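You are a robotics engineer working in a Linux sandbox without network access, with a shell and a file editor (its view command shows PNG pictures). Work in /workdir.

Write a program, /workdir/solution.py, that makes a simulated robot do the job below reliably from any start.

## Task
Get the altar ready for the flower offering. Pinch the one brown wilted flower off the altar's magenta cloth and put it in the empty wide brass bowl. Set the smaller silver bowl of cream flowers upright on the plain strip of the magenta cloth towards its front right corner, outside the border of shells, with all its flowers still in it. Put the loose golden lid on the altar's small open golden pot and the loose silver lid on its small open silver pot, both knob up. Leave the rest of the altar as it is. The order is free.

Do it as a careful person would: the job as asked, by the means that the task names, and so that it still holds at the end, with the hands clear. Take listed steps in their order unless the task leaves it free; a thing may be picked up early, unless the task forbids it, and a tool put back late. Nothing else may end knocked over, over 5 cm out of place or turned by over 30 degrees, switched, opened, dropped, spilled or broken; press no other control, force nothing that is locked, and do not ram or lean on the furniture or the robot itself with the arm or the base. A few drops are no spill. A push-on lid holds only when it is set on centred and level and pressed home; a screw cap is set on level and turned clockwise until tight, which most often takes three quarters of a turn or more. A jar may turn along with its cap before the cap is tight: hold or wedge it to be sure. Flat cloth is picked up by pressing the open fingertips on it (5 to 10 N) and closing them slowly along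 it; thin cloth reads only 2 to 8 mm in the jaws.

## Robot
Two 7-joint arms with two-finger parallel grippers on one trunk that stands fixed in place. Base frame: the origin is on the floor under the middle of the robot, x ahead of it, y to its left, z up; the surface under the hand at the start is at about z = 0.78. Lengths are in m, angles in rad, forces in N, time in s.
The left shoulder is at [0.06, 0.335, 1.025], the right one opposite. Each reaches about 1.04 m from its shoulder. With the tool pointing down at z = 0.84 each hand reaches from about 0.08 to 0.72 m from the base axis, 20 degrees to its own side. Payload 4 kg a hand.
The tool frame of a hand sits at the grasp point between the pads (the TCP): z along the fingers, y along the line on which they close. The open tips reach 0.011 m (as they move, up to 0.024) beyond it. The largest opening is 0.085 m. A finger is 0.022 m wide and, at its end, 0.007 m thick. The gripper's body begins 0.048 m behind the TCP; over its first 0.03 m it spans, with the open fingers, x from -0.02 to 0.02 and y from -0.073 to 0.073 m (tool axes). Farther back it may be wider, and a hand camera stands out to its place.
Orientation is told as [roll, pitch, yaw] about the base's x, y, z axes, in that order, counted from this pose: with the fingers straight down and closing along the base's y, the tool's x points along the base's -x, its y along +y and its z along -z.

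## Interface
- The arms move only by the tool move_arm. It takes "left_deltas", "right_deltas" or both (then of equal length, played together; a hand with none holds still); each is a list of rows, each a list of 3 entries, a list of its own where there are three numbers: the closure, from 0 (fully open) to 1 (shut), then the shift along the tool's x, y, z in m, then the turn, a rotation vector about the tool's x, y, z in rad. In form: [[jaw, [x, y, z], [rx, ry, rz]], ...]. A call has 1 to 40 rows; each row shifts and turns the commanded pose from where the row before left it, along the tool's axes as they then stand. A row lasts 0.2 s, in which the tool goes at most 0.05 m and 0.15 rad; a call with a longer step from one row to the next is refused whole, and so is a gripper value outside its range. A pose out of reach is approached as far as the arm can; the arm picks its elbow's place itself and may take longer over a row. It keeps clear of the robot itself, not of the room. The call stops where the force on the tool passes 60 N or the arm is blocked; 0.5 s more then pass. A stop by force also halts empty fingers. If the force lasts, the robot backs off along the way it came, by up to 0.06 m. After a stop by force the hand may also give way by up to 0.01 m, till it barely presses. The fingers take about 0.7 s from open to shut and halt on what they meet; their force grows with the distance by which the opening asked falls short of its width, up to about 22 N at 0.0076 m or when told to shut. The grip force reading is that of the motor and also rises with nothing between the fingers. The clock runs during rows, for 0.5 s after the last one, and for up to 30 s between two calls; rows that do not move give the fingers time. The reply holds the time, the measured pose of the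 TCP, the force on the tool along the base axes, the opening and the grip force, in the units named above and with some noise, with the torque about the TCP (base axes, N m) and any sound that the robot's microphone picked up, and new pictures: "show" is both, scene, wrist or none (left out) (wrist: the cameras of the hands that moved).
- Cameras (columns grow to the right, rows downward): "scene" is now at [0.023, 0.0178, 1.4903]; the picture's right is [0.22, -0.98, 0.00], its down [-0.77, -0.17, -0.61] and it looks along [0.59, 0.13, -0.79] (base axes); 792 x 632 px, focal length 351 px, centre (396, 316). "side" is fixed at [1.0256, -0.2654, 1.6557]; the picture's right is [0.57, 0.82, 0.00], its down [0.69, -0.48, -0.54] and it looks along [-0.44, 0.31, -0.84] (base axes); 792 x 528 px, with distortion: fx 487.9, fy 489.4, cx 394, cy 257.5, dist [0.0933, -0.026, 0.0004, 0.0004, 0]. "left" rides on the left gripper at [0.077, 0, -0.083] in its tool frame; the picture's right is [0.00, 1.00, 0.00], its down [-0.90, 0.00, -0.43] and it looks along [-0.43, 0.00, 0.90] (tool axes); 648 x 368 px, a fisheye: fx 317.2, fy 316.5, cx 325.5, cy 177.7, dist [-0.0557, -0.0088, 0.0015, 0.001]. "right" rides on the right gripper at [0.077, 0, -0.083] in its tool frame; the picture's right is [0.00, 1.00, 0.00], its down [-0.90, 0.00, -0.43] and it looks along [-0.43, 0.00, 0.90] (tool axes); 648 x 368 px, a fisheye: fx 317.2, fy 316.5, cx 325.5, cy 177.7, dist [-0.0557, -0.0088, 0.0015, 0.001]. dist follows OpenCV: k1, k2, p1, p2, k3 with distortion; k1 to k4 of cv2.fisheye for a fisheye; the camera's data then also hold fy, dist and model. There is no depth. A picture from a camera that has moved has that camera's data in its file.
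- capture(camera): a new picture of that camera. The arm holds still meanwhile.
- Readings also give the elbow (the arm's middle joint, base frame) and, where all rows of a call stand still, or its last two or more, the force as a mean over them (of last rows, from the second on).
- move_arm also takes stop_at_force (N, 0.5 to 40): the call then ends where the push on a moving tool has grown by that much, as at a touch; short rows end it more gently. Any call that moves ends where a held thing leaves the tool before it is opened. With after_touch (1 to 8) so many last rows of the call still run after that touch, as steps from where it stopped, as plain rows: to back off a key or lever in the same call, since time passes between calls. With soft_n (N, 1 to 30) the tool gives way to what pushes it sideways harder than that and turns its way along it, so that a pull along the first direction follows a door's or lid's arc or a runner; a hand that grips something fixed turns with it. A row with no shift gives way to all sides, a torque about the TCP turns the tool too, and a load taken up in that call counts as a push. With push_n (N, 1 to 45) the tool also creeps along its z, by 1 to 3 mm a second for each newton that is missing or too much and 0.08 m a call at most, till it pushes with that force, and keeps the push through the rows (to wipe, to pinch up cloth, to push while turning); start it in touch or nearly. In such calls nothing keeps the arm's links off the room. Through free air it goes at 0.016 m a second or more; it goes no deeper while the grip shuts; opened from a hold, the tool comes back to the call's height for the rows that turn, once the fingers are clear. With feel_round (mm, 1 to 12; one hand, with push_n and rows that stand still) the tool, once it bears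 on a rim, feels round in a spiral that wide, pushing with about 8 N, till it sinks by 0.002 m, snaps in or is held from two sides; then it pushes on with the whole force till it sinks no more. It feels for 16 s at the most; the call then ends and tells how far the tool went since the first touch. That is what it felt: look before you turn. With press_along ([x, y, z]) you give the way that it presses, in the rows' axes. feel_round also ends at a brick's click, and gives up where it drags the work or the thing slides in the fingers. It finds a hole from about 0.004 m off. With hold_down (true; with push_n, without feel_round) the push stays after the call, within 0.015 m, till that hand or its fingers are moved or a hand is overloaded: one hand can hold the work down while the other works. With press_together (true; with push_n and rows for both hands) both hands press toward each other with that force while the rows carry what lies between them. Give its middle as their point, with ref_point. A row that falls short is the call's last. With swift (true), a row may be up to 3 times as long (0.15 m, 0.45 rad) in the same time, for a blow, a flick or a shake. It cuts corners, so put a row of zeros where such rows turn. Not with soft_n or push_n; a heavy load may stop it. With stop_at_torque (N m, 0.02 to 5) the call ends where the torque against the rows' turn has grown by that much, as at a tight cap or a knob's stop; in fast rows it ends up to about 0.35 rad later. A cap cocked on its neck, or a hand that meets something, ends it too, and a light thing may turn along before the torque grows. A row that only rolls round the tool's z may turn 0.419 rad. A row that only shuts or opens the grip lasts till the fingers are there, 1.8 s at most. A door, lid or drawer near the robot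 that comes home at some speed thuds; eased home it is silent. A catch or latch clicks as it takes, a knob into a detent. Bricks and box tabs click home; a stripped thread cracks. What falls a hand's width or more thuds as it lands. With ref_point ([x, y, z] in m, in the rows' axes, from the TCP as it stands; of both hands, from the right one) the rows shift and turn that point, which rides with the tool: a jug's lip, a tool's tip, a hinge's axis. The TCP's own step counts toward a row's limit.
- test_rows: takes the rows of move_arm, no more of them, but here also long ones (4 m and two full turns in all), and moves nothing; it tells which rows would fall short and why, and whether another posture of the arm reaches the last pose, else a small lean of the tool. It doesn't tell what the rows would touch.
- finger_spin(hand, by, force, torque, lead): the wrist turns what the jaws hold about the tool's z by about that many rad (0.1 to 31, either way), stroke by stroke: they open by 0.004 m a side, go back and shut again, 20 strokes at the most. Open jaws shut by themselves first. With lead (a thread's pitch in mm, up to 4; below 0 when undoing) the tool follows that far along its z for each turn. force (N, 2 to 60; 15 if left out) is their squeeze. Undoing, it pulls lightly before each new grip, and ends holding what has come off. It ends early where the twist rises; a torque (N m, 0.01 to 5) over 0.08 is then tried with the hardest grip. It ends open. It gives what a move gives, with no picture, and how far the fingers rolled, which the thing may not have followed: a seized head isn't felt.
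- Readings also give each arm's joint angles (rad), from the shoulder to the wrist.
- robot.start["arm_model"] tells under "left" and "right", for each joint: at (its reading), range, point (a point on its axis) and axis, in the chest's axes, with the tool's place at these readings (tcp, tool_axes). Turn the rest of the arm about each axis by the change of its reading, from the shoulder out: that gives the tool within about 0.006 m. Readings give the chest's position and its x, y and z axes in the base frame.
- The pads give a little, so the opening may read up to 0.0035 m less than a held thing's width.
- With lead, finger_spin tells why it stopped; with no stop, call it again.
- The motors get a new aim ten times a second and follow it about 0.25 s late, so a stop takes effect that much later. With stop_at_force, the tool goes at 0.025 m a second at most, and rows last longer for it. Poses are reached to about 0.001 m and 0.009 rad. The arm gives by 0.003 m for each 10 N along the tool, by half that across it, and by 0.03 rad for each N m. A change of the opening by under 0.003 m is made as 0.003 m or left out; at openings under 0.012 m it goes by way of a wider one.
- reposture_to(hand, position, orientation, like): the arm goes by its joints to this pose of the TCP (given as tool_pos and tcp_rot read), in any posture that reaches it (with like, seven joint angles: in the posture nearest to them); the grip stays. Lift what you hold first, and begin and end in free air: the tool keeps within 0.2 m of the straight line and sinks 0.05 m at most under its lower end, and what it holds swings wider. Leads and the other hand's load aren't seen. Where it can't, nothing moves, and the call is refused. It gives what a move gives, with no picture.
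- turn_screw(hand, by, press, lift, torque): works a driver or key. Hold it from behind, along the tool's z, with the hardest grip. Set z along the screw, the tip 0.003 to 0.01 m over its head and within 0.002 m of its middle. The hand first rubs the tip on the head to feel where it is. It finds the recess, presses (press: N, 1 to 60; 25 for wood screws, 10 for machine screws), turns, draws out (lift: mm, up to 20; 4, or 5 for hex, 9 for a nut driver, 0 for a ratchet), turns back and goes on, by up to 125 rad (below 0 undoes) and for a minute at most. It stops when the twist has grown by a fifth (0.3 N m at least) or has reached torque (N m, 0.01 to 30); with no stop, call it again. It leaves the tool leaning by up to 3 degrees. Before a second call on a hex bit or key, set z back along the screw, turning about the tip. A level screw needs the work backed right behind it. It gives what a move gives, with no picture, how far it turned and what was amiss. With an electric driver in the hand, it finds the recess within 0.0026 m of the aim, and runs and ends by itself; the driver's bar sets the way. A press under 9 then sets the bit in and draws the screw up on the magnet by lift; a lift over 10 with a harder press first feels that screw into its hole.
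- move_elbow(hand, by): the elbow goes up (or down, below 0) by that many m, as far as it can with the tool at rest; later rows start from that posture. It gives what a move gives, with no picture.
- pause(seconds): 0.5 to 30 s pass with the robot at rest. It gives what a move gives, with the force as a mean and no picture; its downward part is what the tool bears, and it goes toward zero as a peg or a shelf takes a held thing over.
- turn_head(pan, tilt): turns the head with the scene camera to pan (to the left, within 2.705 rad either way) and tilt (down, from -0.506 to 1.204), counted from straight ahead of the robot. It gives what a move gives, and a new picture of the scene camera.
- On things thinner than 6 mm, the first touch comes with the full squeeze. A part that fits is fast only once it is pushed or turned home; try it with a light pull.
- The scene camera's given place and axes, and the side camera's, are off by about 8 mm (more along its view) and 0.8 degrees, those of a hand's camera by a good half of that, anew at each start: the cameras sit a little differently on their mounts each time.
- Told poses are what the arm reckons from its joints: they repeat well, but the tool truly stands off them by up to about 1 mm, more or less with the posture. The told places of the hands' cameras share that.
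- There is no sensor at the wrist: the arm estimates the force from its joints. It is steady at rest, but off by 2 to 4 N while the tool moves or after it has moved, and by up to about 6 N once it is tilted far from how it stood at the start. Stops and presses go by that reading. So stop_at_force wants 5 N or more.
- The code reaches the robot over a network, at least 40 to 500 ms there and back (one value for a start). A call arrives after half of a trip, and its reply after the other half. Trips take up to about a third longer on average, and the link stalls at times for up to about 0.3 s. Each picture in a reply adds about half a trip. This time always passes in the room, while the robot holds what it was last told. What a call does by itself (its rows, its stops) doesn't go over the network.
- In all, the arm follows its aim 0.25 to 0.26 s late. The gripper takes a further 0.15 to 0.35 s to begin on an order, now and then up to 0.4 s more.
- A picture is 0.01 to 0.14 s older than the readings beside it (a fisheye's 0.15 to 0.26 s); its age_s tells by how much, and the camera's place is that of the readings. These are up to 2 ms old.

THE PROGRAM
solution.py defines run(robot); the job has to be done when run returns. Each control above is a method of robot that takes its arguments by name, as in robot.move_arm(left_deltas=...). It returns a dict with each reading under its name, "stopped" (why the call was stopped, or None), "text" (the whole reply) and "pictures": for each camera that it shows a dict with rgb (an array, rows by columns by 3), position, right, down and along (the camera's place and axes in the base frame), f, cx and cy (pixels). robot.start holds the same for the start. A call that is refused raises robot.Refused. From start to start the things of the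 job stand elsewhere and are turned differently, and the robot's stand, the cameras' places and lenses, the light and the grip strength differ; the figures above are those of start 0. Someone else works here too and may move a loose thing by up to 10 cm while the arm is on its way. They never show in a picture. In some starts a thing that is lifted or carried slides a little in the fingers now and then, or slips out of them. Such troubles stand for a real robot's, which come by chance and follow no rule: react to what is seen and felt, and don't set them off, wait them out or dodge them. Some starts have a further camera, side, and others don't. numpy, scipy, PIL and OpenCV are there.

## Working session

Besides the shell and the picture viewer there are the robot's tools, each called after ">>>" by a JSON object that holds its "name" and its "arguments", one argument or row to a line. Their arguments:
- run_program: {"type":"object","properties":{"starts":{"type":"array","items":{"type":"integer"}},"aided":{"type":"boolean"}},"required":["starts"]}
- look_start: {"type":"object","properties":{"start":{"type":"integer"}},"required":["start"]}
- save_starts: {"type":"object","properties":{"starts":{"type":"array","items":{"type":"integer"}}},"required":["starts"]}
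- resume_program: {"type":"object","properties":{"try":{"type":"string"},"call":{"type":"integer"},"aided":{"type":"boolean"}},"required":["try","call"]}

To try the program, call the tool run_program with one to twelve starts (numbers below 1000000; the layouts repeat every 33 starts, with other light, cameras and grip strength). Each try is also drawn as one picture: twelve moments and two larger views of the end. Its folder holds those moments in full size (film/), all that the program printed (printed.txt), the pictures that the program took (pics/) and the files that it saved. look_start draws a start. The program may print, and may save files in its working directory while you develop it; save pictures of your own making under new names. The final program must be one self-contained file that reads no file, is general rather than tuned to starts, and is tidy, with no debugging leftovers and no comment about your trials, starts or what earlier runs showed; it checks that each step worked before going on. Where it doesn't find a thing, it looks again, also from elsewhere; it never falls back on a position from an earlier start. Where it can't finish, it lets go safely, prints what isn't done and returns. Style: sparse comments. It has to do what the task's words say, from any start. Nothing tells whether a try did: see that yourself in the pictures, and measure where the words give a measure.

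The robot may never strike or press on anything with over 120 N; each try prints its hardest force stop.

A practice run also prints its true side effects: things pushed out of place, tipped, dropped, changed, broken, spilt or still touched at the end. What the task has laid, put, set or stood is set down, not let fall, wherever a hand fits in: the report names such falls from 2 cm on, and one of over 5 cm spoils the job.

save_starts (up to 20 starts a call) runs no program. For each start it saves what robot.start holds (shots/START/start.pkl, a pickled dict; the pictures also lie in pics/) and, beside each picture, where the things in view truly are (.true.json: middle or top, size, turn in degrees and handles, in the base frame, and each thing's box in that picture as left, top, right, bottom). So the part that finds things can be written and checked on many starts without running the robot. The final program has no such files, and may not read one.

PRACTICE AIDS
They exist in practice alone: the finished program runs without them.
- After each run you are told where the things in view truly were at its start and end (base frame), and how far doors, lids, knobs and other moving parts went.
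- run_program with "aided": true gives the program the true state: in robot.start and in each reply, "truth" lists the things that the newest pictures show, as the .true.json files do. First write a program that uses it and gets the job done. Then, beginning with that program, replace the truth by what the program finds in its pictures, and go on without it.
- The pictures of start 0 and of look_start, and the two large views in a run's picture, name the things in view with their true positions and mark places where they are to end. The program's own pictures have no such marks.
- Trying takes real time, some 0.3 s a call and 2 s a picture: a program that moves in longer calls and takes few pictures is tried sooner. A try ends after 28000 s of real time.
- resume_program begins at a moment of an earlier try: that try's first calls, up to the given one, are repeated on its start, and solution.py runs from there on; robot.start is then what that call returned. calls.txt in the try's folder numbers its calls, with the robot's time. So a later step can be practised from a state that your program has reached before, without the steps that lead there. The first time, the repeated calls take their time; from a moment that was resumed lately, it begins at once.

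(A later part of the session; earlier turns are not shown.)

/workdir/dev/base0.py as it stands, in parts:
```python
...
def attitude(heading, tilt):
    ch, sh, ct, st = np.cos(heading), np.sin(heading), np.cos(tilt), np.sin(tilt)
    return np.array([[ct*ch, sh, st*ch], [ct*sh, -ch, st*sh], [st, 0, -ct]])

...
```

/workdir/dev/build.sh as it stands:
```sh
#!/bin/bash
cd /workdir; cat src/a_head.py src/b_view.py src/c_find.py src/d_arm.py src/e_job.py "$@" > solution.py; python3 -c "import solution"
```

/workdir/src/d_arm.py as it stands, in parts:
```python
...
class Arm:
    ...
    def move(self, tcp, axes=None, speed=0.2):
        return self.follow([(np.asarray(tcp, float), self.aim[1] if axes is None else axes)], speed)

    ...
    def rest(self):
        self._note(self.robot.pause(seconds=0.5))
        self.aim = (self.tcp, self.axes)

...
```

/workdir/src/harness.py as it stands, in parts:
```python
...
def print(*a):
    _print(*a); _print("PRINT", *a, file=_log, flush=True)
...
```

>>> {"name": "run_program", "arguments": {
  "starts": [162,163,164,147,148,133,134,136,137,141]
}}

```text
start 162: the program ran to its end; ended at 253 s after 158 calls; force stops 0; side effects: none; picture: runs/026_start162/film.png
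truly, at the start (base frame, m): wilted jasmine flower middle [0.735, -0.182, 0.857], turned 86.0 degrees; brass offering bowl middle [0.515, -0.085, 0.802], turned -90.0 degrees; small flower bowl middle [0.62, -0.001, 0.797], turned -90.0 degrees; magenta cloth top [0.765, -0.213, 0.855], turned -92.0 degrees; golden turmeric pot lid middle [0.56, 0.247, 0.792], turned -147.0 degrees; golden turmeric pot middle [0.727, 0.218, 0.868], turned -65.0 degrees; silver kumkum pot lid middle [0.414, 0.353, 0.799], turned 163.0 degrees; silver kumkum pot middle [0.824, 0.203, 0.867], turned 54.0 degrees; white tube rack middle [0.517, -0.375, 0.9], turned -88.0 degrees; shallow white basket middle [0.517, -0.375, 0.953], turned -88.0 degrees; tamarind paste dish middle [0.51, 0.49, 0.787], turned -90.0 degrees; camphor lump middle [0.692, 0.354, 0.816], turned -48.0 degrees; five-wick brass lamp middle [0.65, 0.346, 0.802], turned -90.0 degrees; soap paste dish middle [0.51, -0.578, 0.787], turned -90.0 degrees; steel water jug middle [0.55, -0.68, 0.843], turned -90.0 degrees; cowrie shell middle [0.708, 0.14, 0.86], turned 92.0 degrees
truly, at the end (base frame, m): brass offering bowl middle [0.515, -0.085, 0.802], turned -90.0 degrees; small flower bowl middle [0.765, -0.216, 0.872], turned -62.0 degrees; magenta cloth top [0.765, -0.213, 0.855], turned -92.0 degrees; golden turmeric pot lid middle [0.726, 0.218, 0.89], turned 151.0 degrees; golden turmeric pot middle [0.726, 0.218, 0.868], turned -65.0 degrees; silver kumkum pot lid middle [0.824, 0.203, 0.896], turned -170.0 degrees; silver kumkum pot middle [0.824, 0.203, 0.867], turned 53.0 degrees; white tube rack middle [0.517, -0.375, 0.9], turned -88.0 degrees; shallow white basket middle [0.517, -0.375, 0.953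], turned -88.0 degrees; tamarind paste dish middle [0.51, 0.49, 0.787], turned -90.0 degrees; long cotton wick middle [0.537, 0.612, 0.84], turned -150.0 degrees; soap paste dish middle [0.51, -0.578, 0.787], turned -90.0 degrees; alcove light switch rocker middle [0.69, -0.619, 1.263], turned to 7.0 degrees (shut -7.0, open 7.0); brass oil lamp middle [0.55, 0.62, 0.815], turned -150.0 degrees; steel water jug middle [0.55, -0.68, 0.843], turned -90.0 degrees; steel water pot middle [0.635, -0.432, 0.813], turned -90.0 degrees
truly, parts that move: alcove light switch rocker turns from -7 (shut) to 7 (open) degrees: 7 at the start, 7 to 7 on the way, 7 at the end
The altar is ready.

start 163: the program ran to its end; ended at 247 s after 151 calls; force stops 0; side effects: none; picture: runs/026_start163/film.png
truly, at the start (base frame, m): wilted jasmine flower middle [0.72, -0.241, 0.857], turned -89.0 degrees; brass offering bowl middle [0.515, -0.135, 0.802], turned -90.0 degrees; small flower bowl middle [0.62, -0.051, 0.797], turned -90.0 degrees; magenta cloth top [0.765, -0.263, 0.855], turned -92.0 degrees; golden turmeric pot lid middle [0.399, 0.024, 0.792], turned 55.0 degrees; golden turmeric pot middle [0.76, 0.149, 0.868], turned -90.0 degrees; silver kumkum pot lid middle [0.335, 0.124, 0.799], turned -171.0 degrees; silver kumkum pot middle [0.848, 0.146, 0.867], turned -90.0 degrees; white tube rack middle [0.517, -0.425, 0.9], turned -88.0 degrees; shallow white basket middle [0.517, -0.425, 0.953], turned -88.0 degrees; teaspoon middle [0.495, 0.035, 0.787], turned -82.0 degrees; cowrie shell middle [0.708, 0.091, 0.86], turned 92.0 degrees; cowrie shell middle [0.706, 0.068, 0.859], turned 93.0 degrees; cowrie shell middle [0.707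, 0.038, 0.86], turned -97.0 degrees; cowrie shell middle [0.728, 0.096, 0.859], turned 1.0 degrees; cowrie shell middle [0.705, 0.009, 0.86], turned 101.0 degrees
truly, at the end (base frame, m): wilted jasmine flower middle [0.513, -0.137, 0.787], turned -5.0 degrees; brass offering bowl middle [0.515, -0.135, 0.802], turned -90.0 degrees; small flower bowl middle [0.764, -0.265, 0.872], turned -71.0 degrees; magenta cloth top [0.765, -0.263, 0.855], turned -92.0 degrees; golden turmeric pot lid middle [0.758, 0.15, 0.89], turned 83.0 degrees; golden turmeric pot middle [0.76, 0.149, 0.868], turned -91.0 degrees; silver kumkum pot lid middle [0.849, 0.146, 0.896], turned -123.0 degrees; silver kumkum pot middle [0.848, 0.146, 0.867], turned -90.0 degrees; white tube rack middle [0.517, -0.425, 0.9], turned -88.0 degrees; shallow white basket middle [0.517, -0.425, 0.953], turned -88.0 degrees; tamarind paste dish middle [0.51, 0.44, 0.787], turned -90.0 degrees; long cotton wick middle [0.537, 0.562, 0.84], turned -150.0 degrees; brass oil lamp middle [0.55, 0.57, 0.815], turned -150.0 degrees; soap paste dish middle [0.51, -0.628, 0.787], turned -90.0 degrees; steel water pot middle [0.635, -0.482, 0.813], turned -90.0 degrees
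The altar is ready.

start 164: the program ran to its end; ended at 295 s after 162 calls; force stops 0; side effects: none; picture: runs/026_start164/film.png
truly, at the start (base frame, m): wilted jasmine flower middle [0.72, -0.191, 0.857], turned -90.0 degrees; brass offering bowl middle [0.498, -0.094, 0.802], turned -25.0 degrees; small flower bowl middle [0.62, -0.001, 0.797], turned -90.0 degrees; magenta cloth top [0.765, -0.213, 0.855], turned -92.0 degrees; golden turmeric pot lid middle [0.406, 0.285, 0.792], turned -134.0 degrees; golden turmeric pot middle [0.752, 0.22, 0.868], turned 36.0 degrees; silver kumkum pot lid middle [0.374, 0.108, 0.799], turned 47.0 degrees; silver kumkum pot middle [0.848, 0.196, 0.867], turned -90.0 degrees; white tube rack middle [0.517, -0.375, 0.9], turned -88.0 degrees; shallow white basket middle [0.517, -0.375, 0.953], turned -88.0 degrees; teaspoon middle [0.495, 0.085, 0.787], turned -82.0 degrees; steel water jug middle [0.55, -0.68, 0.843], turned -90.0 degrees; soap paste dish middle [0.51, -0.578, 0.787], turned -90.0 degrees; cowrie shell middle [0.708, 0.14, 0.86], turned 92.0 degrees; oiled cotton wick middle [0.682, 0.31, 0.824], turned -70.0 degrees; cowrie shell middle [0.706, 0.118, 0.859], turned 93.0 degrees
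truly, at the end (base frame, m): wilted jasmine flower middle [0.411, -0.054, 0.787], turned 17.0 degrees; brass offering bowl middle [0.411, -0.053, 0.802], turned -24.0 degrees; small flower bowl middle [0.766, -0.216, 0.872], turned -73.0 degrees; magenta cloth top [0.765, -0.213, 0.855], turned -92.0 degrees; golden turmeric pot lid middle [0.751, 0.221, 0.89], turned -108.0 degrees; golden turmeric pot middle [0.752, 0.22, 0.868], turned 36.0 degrees; silver kumkum pot lid middle [0.848, 0.196, 0.896], turned 100.0 degrees; silver kumkum pot middle [0.848, 0.196, 0.867], turned -90.0 degrees; white tube rack middle [0.517, -0.375, 0.9], turned -88.0 degrees; shallow white basket middle [0.517, -0.375, 0.953], turned -88.0 degrees; tamarind paste dish middle [0.51, 0.49, 0.787], turned -90.0 degrees; long cotton wick middle [0.537, 0.612, 0.84], turned -150.0 degrees; soap paste dish middle [0.51, -0.578, 0.787], turned -90.0 degrees; brass oil lamp middle [0.55, 0.62, 0.815], turned -150.0 degrees; steel water pot middle [0.635, -0.432, 0.813], turned -90.0 degrees; steel water jug middle [0.55, -0.68, 0.843], turned -90.0 degrees
The altar is ready.

start 147: the program ran to its end; ended at 258 s after 153 calls; force stops 0; side effects: none; picture: runs/026_start147/film.png
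truly, at the start (base frame, m): wilted jasmine flower middle [0.731, -0.254, 0.857], turned 85.0 degrees; brass offering bowl middle [0.515, -0.135, 0.802], turned -90.0 degrees; small flower bowl middle [0.62, -0.051, 0.797], turned -90.0 degrees; magenta cloth top [0.765, -0.263, 0.855], turned -92.0 degrees; golden turmeric pot lid middle [0.398, -0.054, 0.792], turned 64.0 degrees; golden turmeric pot middle [0.73, 0.166, 0.868], turned -123.0 degrees; silver kumkum pot lid middle [0.423, 0.349, 0.799], turned -73.0 degrees; silver kumkum pot middle [1.003, 0.142, 0.867], turned 79.0 degrees; white tube rack middle [0.517, -0.425, 0.9], turned -88.0 degrees; shallow white basket middle [0.517, -0.425, 0.953], turned -88.0 degrees; cowrie shell middle [0.696, -0.173, 0.86], turned 92.0 degrees; cowrie shell middle [0.706, -0.193, 0.86], turned -1.0 degrees; cowrie shell middle [0.698, -0.148, 0.859], turned 87.0 degrees; cowrie shell middle [0.699, -0.122, 0.86], turned -93.0 degrees; cowrie shell middle [0.731, -0.193, 0.859], turned 177.0 degrees; cowrie shell middle [0.702, -0.097, 0.86], turned 86.0 degrees
truly, at the end (base frame, m): wilted jasmine flower middle [0.513, -0.136, 0.787], turned 102.0 degrees; brass offering bowl middle [0.515, -0.135, 0.802], turned -90.0 degrees; small flower bowl middle [0.763, -0.266, 0.872], turned -70.0 degrees; magenta cloth top [0.765, -0.263, 0.855], turned -92.0 degrees; golden turmeric pot lid middle [0.73, 0.166, 0.89], turned 98.0 degrees; golden turmeric pot middle [0.73, 0.166, 0.868], turned -123.0 degrees; silver kumkum pot lid middle [1.003, 0.141, 0.896], turned -37.0 degrees; silver kumkum pot middle [1.003, 0.141, 0.867], turned 79.0 degrees; white tube rack middle [0.517, -0.425, 0.9], turned -88.0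 degrees; shallow white basket middle [0.517, -0.425, 0.953], turned -88.0 degrees; tamarind paste dish middle [0.51, 0.44, 0.787], turned -90.0 degrees; long cotton wick middle [0.537, 0.562, 0.84], turned -150.0 degrees; brass oil lamp middle [0.55, 0.57, 0.815], turned -150.0 degrees; soap paste dish middle [0.51, -0.628, 0.787], turned -90.0 degrees; steel water pot middle [0.635, -0.482, 0.813], turned -90.0 degrees
truly, parts that move: top left drawer unit drawer slides from 0 (shut) to 470 (open) mm: 0 at the start, 0 to 0 on the way, 0 at the end
The altar is ready.

start 148: the program ran to its end; ended at 287 s after 155 calls; force stops 0; side effects: none; picture: runs/026_start148/film.png
truly, at the start (base frame, m): wilted jasmine flower middle [0.77, -0.241, 0.857], turned -90.0 degrees; brass offering bowl middle [0.565, -0.135, 0.802], turned -90.0 degrees; small flower bowl middle [0.67, -0.051, 0.797], turned -90.0 degrees; magenta cloth top [0.815, -0.263, 0.855], turned -92.0 degrees; golden turmeric pot lid middle [0.637, 0.027, 0.792], turned -115.0 degrees; golden turmeric pot middle [0.783, 0.167, 0.868], turned -36.0 degrees; silver kumkum pot lid middle [0.511, 0.244, 0.799], turned 92.0 degrees; silver kumkum pot middle [1.046, 0.16, 0.867], turned -96.0 degrees; white tube rack middle [0.567, -0.425, 0.9], turned -88.0 degrees; shallow white basket middle [0.567, -0.425, 0.953], turned -88.0 degrees; teaspoon middle [0.545, 0.035, 0.787], turned -82.0 degrees; cream jasmine flower middle [0.652, -0.051, 0.808], turned -24.0 degrees; cream jasmine flower middle [0.664, -0.069, 0.808], turned 13.0 degrees; cream jasmine flower middle [0.654, -0.059, 0.802], turned -178.0 degrees; cream jasmine flower middle [0.655, -0.052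, 0.797], turned -56.0 degrees; cowrie shell middle [0.746, -0.173, 0.86], turned 92.0 degrees
truly, at the end (base frame, m): wilted jasmine flower middle [0.565, -0.136, 0.787], turned -146.0 degrees; brass offering bowl middle [0.565, -0.135, 0.802], turned -90.0 degrees; small flower bowl middle [0.817, -0.266, 0.872], turned -49.0 degrees; magenta cloth top [0.815, -0.263, 0.855], turned -92.0 degrees; golden turmeric pot lid middle [0.782, 0.166, 0.89], turned -100.0 degrees; golden turmeric pot middle [0.783, 0.167, 0.868], turned -36.0 degrees; silver kumkum pot lid middle [1.048, 0.16, 0.898], turned 136.0 degrees; silver kumkum pot middle [1.047, 0.16, 0.867], turned -95.0 degrees; white tube rack middle [0.567, -0.425, 0.9], turned -88.0 degrees; shallow white basket middle [0.567, -0.425, 0.953], turned -88.0 degrees; tamarind paste dish middle [0.56, 0.44, 0.787], turned -90.0 degrees; long cotton wick middle [0.587, 0.562, 0.84], turned -150.0 degrees; brass oil lamp middle [0.6, 0.57, 0.815], turned -150.0 degrees
The altar is ready.

start 133: the program ran to its end; ended at 260 s after 161 calls; force stops 0; side effects: none; picture: runs/026_start133/film.png
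truly, at the start (base frame, m): wilted jasmine flower middle [0.72, -0.241, 0.857], turned -90.0 degrees; brass offering bowl middle [0.515, -0.135, 0.802], turned -90.0 degrees; small flower bowl middle [0.62, -0.051, 0.797], turned -90.0 degrees; magenta cloth top [0.765, -0.263, 0.855], turned -92.0 degrees; golden turmeric pot lid middle [0.347, 0.077, 0.792], turned -101.0 degrees; golden turmeric pot middle [0.742, 0.17, 0.868], turned 68.0 degrees; silver kumkum pot lid middle [0.482, 0.331, 0.799], turned 7.0 degrees; silver kumkum pot middle [0.848, 0.146, 0.867], turned -90.0 degrees; white tube rack middle [0.517, -0.425, 0.9], turned -88.0 degrees; shallow white basket middle [0.517, -0.425, 0.953], turned -88.0 degrees; soap paste dish middle [0.51, -0.628, 0.787], turned -90.0 degrees; steel water jug middle [0.55, -0.73, 0.843], turned -90.0 degrees; teaspoon middle [0.495, 0.035, 0.787], turned -82.0 degrees
truly, at the end (base frame, m): wilted jasmine flower middle [0.514, -0.136, 0.787], turned -4.0 degrees; brass offering bowl middle [0.515, -0.135, 0.802], turned -90.0 degrees; small flower bowl middle [0.766, -0.263, 0.872], turned -72.0 degrees; magenta cloth top [0.765, -0.263, 0.855], turned -92.0 degrees; golden turmeric pot lid middle [0.741, 0.17, 0.89], turned -78.0 degrees; golden turmeric pot middle [0.742, 0.17, 0.868], turned 67.0 degrees; silver kumkum pot lid middle [0.849, 0.146, 0.896], turned 22.0 degrees; silver kumkum pot middle [0.848, 0.146, 0.867], turned -90.0 degrees; white tube rack middle [0.517, -0.425, 0.9], turned -88.0 degrees; shallow white basket middle [0.517, -0.425, 0.953], turned -88.0 degrees; long cotton wick middle [0.537, 0.562, 0.84], turned -150.0 degrees; tamarind paste dish middle [0.51, 0.44, 0.787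], turned -90.0 degrees; brass oil lamp middle [0.55, 0.57, 0.815], turned -150.0 degrees; soap paste dish middle [0.51, -0.628, 0.787], turned -90.0 degrees; steel water pot middle [0.635, -0.482, 0.813], turned -90.0 degrees
The altar is ready.

start 134: the program ran to its end; ended at 307 s after 162 calls; force stops 0; side effects: none; picture: runs/026_start134/film.png
truly, at the start (base frame, m): wilted jasmine flower middle [0.739, -0.287, 0.857], turned 114.0 degrees; brass offering bowl middle [0.515, -0.185, 0.802], turned -90.0 degrees; small flower bowl middle [0.62, -0.101, 0.797], turned -90.0 degrees; magenta cloth top [0.765, -0.313, 0.855], turned -92.0 degrees; golden turmeric pot lid middle [0.459, 0.106, 0.792], turned -158.0 degrees; golden turmeric pot middle [0.749, 0.114, 0.868], turned -93.0 degrees; silver kumkum pot lid middle [0.415, -0.022, 0.799], turned 65.0 degrees; silver kumkum pot middle [0.848, 0.096, 0.867], turned -90.0 degrees; white tube rack middle [0.517, -0.475, 0.9], turned -88.0 degrees; shallow white basket middle [0.517, -0.475, 0.953], turned -88.0 degrees; cream jasmine flower middle [0.602, -0.101, 0.808], turned -24.0 degrees; cream jasmine flower middle [0.614, -0.119, 0.808], turned 13.0 degrees; teaspoon middle [0.495, -0.015, 0.787], turned -82.0 degrees; cowrie shell middle [0.696, -0.223, 0.86], turned 92.0 degrees; cowrie shell middle [0.698, -0.198, 0.859], turned 87.0 degrees; cowrie shell middle [0.699, -0.172, 0.86], turned -93.0 degrees
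truly, at the end (base frame, m): wilted jasmine flower middle [0.514, -0.187, 0.787], turned -152.0 degrees; brass offering bowl middle [0.515, -0.185, 0.802], turned -90.0 degrees; small flower bowl middle [0.765, -0.315, 0.872], turned -73.0 degrees; magenta cloth top [0.765, -0.313, 0.855], turned -92.0 degrees; golden turmeric pot lid middle [0.749, 0.114, 0.89], turned -145.0 degrees; golden turmeric pot middle [0.749, 0.114, 0.868], turned -92.0 degrees; silver kumkum pot lid middle [0.849, 0.097, 0.896], turned 95.0 degrees; silver kumkum pot middle [0.848, 0.096, 0.867], turned -90.0 degrees; white tube rack middle [0.517, -0.475, 0.9], turned -88.0 degrees; shallow white basket middle [0.517, -0.475, 0.953], turned -88.0 degrees; long cotton wick middle [0.537, 0.512, 0.84], turned -150.0 degrees; tamarind paste dish middle [0.51, 0.39, 0.787], turned -90.0 degrees; brass oil lamp middle [0.55, 0.52, 0.815], turned -150.0 degrees
The altar is ready.

start 136: the program ran to its end; ended at 264 s after 160 calls; force stops 0; side effects: none; picture: runs/026_start136/film.png
truly, at the start (base frame, m): wilted jasmine flower middle [0.702, -0.304, 0.858], turned 53.0 degrees; brass offering bowl middle [0.515, -0.185, 0.802], turned -90.0 degrees; small flower bowl middle [0.62, -0.101, 0.797], turned -90.0 degrees; magenta cloth top [0.765, -0.313, 0.855], turned -92.0 degrees; golden turmeric pot lid middle [0.582, 0.075, 0.792], turned 165.0 degrees; golden turmeric pot middle [0.71, 0.107, 0.868], turned 30.0 degrees; silver kumkum pot lid middle [0.408, 0.135, 0.799], turned -31.0 degrees; silver kumkum pot middle [0.822, 0.12, 0.867], turned 163.0 degrees; white tube rack middle [0.517, -0.475, 0.9], turned -88.0 degrees; shallow white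 basket middle [0.517, -0.475, 0.953], turned -88.0 degrees; cream jasmine flower middle [0.602, -0.101, 0.808], turned -24.0 degrees; cream jasmine flower middle [0.614, -0.119, 0.808], turned 13.0 degrees; teaspoon middle [0.495, -0.015, 0.787], turned -82.0 degrees; cream jasmine flower middle [0.604, -0.109, 0.802], turned -178.0 degrees; cowrie shell middle [0.698, -0.198, 0.859], turned 87.0 degrees; cowrie shell middle [0.696, -0.223, 0.86], turned 92.0 degrees
truly, at the end (base frame, m): wilted jasmine flower middle [0.515, -0.184, 0.787], turned 80.0 degrees; brass offering bowl middle [0.515, -0.185, 0.802], turned -90.0 degrees; small flower bowl middle [0.764, -0.314, 0.872], turned -72.0 degrees; magenta cloth top [0.765, -0.313, 0.855], turned -92.0 degrees; golden turmeric pot lid middle [0.709, 0.106, 0.89], turned 172.0 degrees; golden turmeric pot middle [0.71, 0.107, 0.868], turned 30.0 degrees; silver kumkum pot lid middle [0.823, 0.12, 0.896], turned -22.0 degrees; silver kumkum pot middle [0.822, 0.12, 0.867], turned 164.0 degrees; white tube rack middle [0.517, -0.475, 0.9], turned -88.0 degrees; shallow white basket middle [0.517, -0.475, 0.953], turned -88.0 degrees; long cotton wick middle [0.537, 0.512, 0.84], turned -150.0 degrees; tamarind paste dish middle [0.51, 0.39, 0.787], turned -90.0 degrees; brass oil lamp middle [0.55, 0.52, 0.815], turned -150.0 degrees
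The altar is ready.

start 137: the program ran to its end; ended at 304 s after 172 calls; force stops 0; side effects: none; picture: runs/026_start137/film.png
truly, at the start (base frame, m): wilted jasmine flower middle [0.77, -0.241, 0.857], turned -90.0 degrees; brass offering bowl middle [0.546, -0.127, 0.802], turned 109.0 degrees; small flower bowl middle [0.67, -0.051, 0.797], turned -90.0 degrees; magenta cloth top [0.815, -0.263, 0.855], turned -92.0 degrees; golden turmeric pot lid middle [0.596, 0.2, 0.792], turned -169.0 degrees; golden turmeric pot middle [0.805, 0.158, 0.868], turned 179.0 degrees; silver kumkum pot lid middle [0.458, 0.336, 0.799], turned -8.0 degrees; silver kumkum pot middle [0.873, 0.153, 0.867], turned 49.0 degrees; white tube rack middle [0.567, -0.425, 0.9], turned -88.0 degrees; shallow white basket middle [0.567, -0.425, 0.953], turned -88.0 degrees; teaspoon middle [0.545, 0.035, 0.787], turned -82.0 degrees; cream jasmine flower middle [0.652, -0.051, 0.808], turned -24.0 degrees; cream jasmine flower middle [0.664, -0.069, 0.808], turned 13.0 degrees; cream jasmine flower middle [0.654, -0.059, 0.802], turned -178.0 degrees; cowrie shell middle [0.746, -0.173, 0.86], turned 92.0 degrees; cream jasmine flower middle [0.655, -0.052, 0.797], turned -56.0 degrees
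truly, at the end (base frame, m): wilted jasmine flower middle [0.545, -0.128, 0.787], turned -145.0 degrees; brass offering bowl middle [0.546, -0.127, 0.802], turned 109.0 degrees; small flower bowl middle [0.813, -0.263, 0.872], turned -69.0 degrees; magenta cloth top [0.815, -0.263, 0.855], turned -92.0 degrees; golden turmeric pot lid middle [0.805, 0.158, 0.89], turned 144.0 degrees; golden turmeric pot middle [0.806, 0.157, 0.868], turned 179.0 degrees; silver kumkum pot lid middle [0.874, 0.153, 0.896], turned 10.0 degrees; silver kumkum pot middle [0.875, 0.153, 0.867], turned 49.0 degrees; white tube rack middle [0.567, -0.425, 0.9], turned -88.0 degrees; shallow white basket middle [0.567, -0.425, 0.953], turned -88.0 degrees; tamarind paste dish middle [0.56, 0.44, 0.787], turned -90.0 degrees; long cotton wick middle [0.587, 0.562, 0.84], turned -150.0 degrees; brass oil lamp middle [0.6, 0.57, 0.815], turned -150.0 degrees
the silver lid slipped out of the fingers
The altar is ready.

start 141: the program ran to its end; ended at 359 s after 190 calls; force stops 0; side effects: none; picture: runs/026_start141/film.png
truly, at the start (base frame, m): wilted jasmine flower middle [0.717, -0.179, 0.857], turned -105.0 degrees; brass offering bowl middle [0.515, -0.085, 0.802], turned -90.0 degrees; small flower bowl middle [0.62, -0.001, 0.797], turned -90.0 degrees; magenta cloth top [0.765, -0.213, 0.855], turned -92.0 degrees; golden turmeric pot lid middle [0.38, 0.238, 0.792], turned -118.0 degrees; golden turmeric pot middle [0.744, 0.207, 0.868], turned 22.0 degrees; silver kumkum pot lid middle [0.499, 0.322, 0.799], turned -173.0 degrees; silver kumkum pot middle [0.842, 0.222, 0.867], turned 162.0 degrees; white tube rack middle [0.517, -0.375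, 0.9], turned -88.0 degrees; shallow white basket middle [0.517, -0.375, 0.953], turned -88.0 degrees; cowrie shell middle [0.696, -0.123, 0.86], turned 92.0 degrees; cowrie shell middle [0.698, -0.098, 0.859], turned 87.0 degrees; cream jasmine flower middle [0.614, -0.019, 0.808], turned 13.0 degrees; cream jasmine flower middle [0.602, -0.001, 0.808], turned -24.0 degrees; cowrie shell middle [0.699, -0.072, 0.86], turned -93.0 degrees; cowrie shell middle [0.706, -0.143, 0.86], turned -1.0 degrees
truly, at the end (base frame, m): wilted jasmine flower middle [0.516, -0.085, 0.787], turned 11.0 degrees; brass offering bowl middle [0.515, -0.085, 0.802], turned -90.0 degrees; small flower bowl middle [0.766, -0.214, 0.872], turned -73.0 degrees; magenta cloth top [0.765, -0.213, 0.855], turned -92.0 degrees; golden turmeric pot lid middle [0.742, 0.208, 0.89], turned -127.0 degrees; golden turmeric pot middle [0.744, 0.207, 0.868], turned 23.0 degrees; silver kumkum pot lid middle [0.842, 0.222, 0.896], turned -173.0 degrees; silver kumkum pot middle [0.842, 0.22, 0.867], turned 162.0 degrees; white tube rack middle [0.517, -0.375, 0.9], turned -88.0 degrees; shallow white basket middle [0.517, -0.375, 0.953], turned -88.0 degrees; tamarind paste dish middle [0.51, 0.49, 0.787], turned -90.0 degrees; long cotton wick middle [0.537, 0.612, 0.84], turned -150.0 degrees; soap paste dish middle [0.51, -0.578, 0.787], turned -90.0 degrees; brass oil lamp middle [0.55, 0.62, 0.815], turned -150.0 degrees; steel water jug middle [0.55, -0.68, 0.843], turned -90.0 degrees; steel water pot middle [0.635, -0.432, 0.813], turned -90.0 degrees
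the golden lid slipped out of the fingers
the golden lid slipped out of the fingers
The altar is ready.
```

```bash
cd /workdir; ls runs/026_start162 runs/026_start162/film runs/026_start162/pics | tr '\n' ' ' | cut -c1-1800; echo; ls runs/026_start148/pics | grep png | tr '\n' ' '
```

```text
runs/026_start162: calls.txt film film.png pics printed.txt solution.py  runs/026_start162/film: 00_0s.png 01_13s.png 02_25s.png 03_43s.png 04_65s.png 05_81s.png 06_107s.png 07_127s.png 08_156s.png 09_184s.png 10_217s.png 11_253s.png  runs/026_start162/pics: 000_left.json 000_left.png 000_right.json 000_right.png 000_scene.json 000_scene.png 000_side.json 000_side.png 005_scene.json 005_scene.png 006_scene.json 006_scene.png 011_right.json 011_right.png 015_right.json 015_right.png 018_right.json 018_right.png 022_right.json 022_right.png 026_right.json 026_right.png 030_right.json 030_right.png 033_right.json 033_right.png 037_right.json 037_right.png 079_right.json 079_right.png 086_right.json 086_right.png 090_right.json 090_right.png 099_right.json 099_right.png 110_right.json 110_right.png 119_left.json 119_left.png 124_left.json 124_left.png 127_left.json 127_left.png 132_left.json 132_left.png 135_left.json 135_left.png 139_left.json 139_left.png 143_left.json 143_left.png 146_left.json 146_left.png 153_left.json 153_left.png 163_left.json 163_left.png 169_left.json 169_left.png 176_left.json 176_left.png 186_left.json 186_left.png 

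000_left.png 000_right.png 000_scene.png 000_side.png 005_scene.png 006_scene.png 011_right.png 015_right.png 018_right.png 022_right.png 027_right.png 031_right.png 035_right.png 039_right.png 085_right.png 092_right.png 096_right.png 105_right.png 116_right.png 124_left.png 127_left.png 131_left.png 134_left.png 138_left.png 141_left.png 145_left.png 148_left.png 155_left.png 166_left.png 170_left.png 177_left.png 187_left.png 
```

View /workdir/runs/026_start162/film.png

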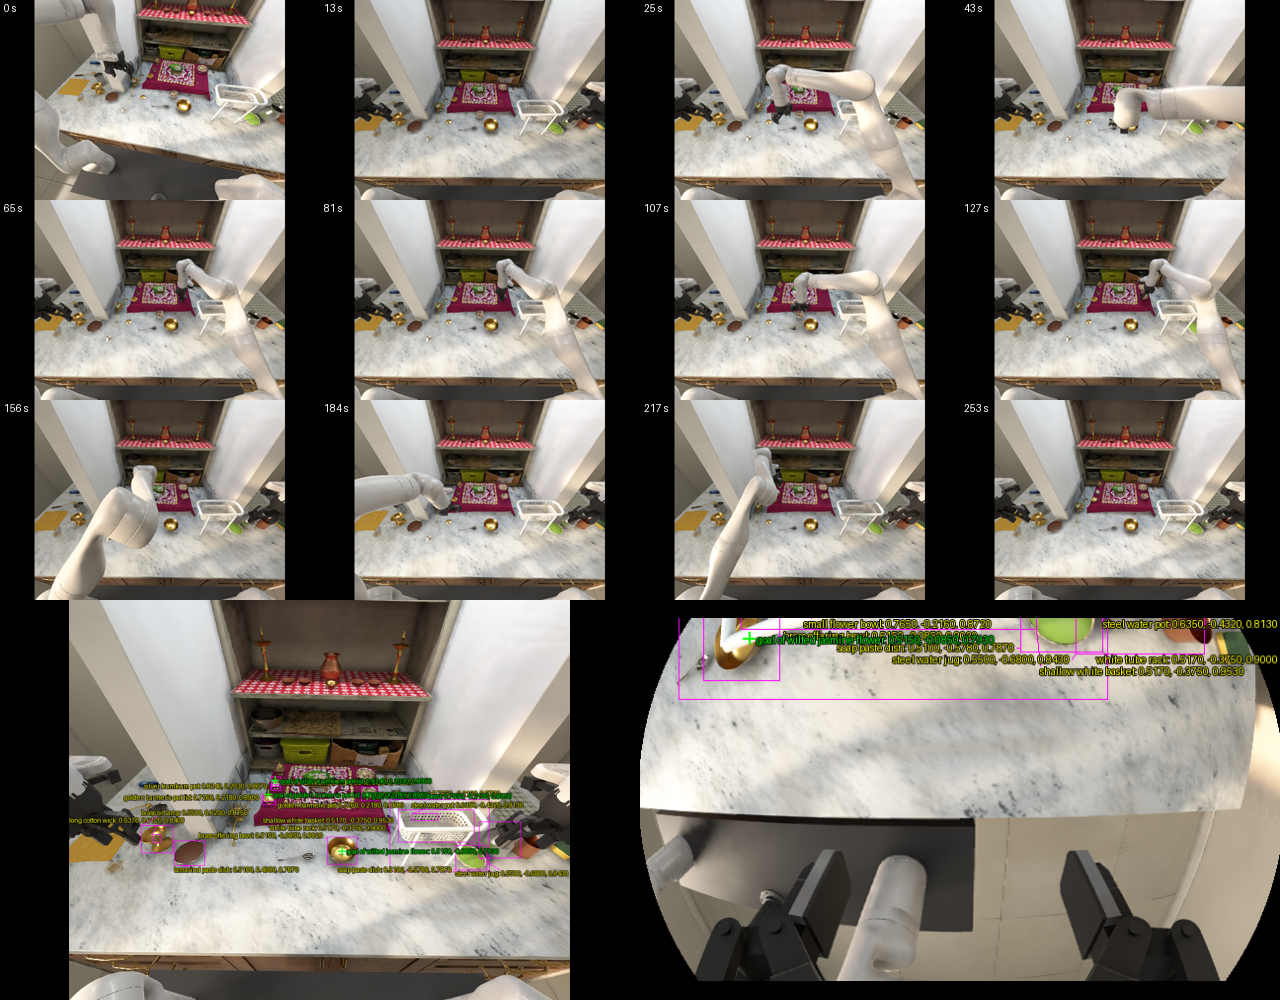

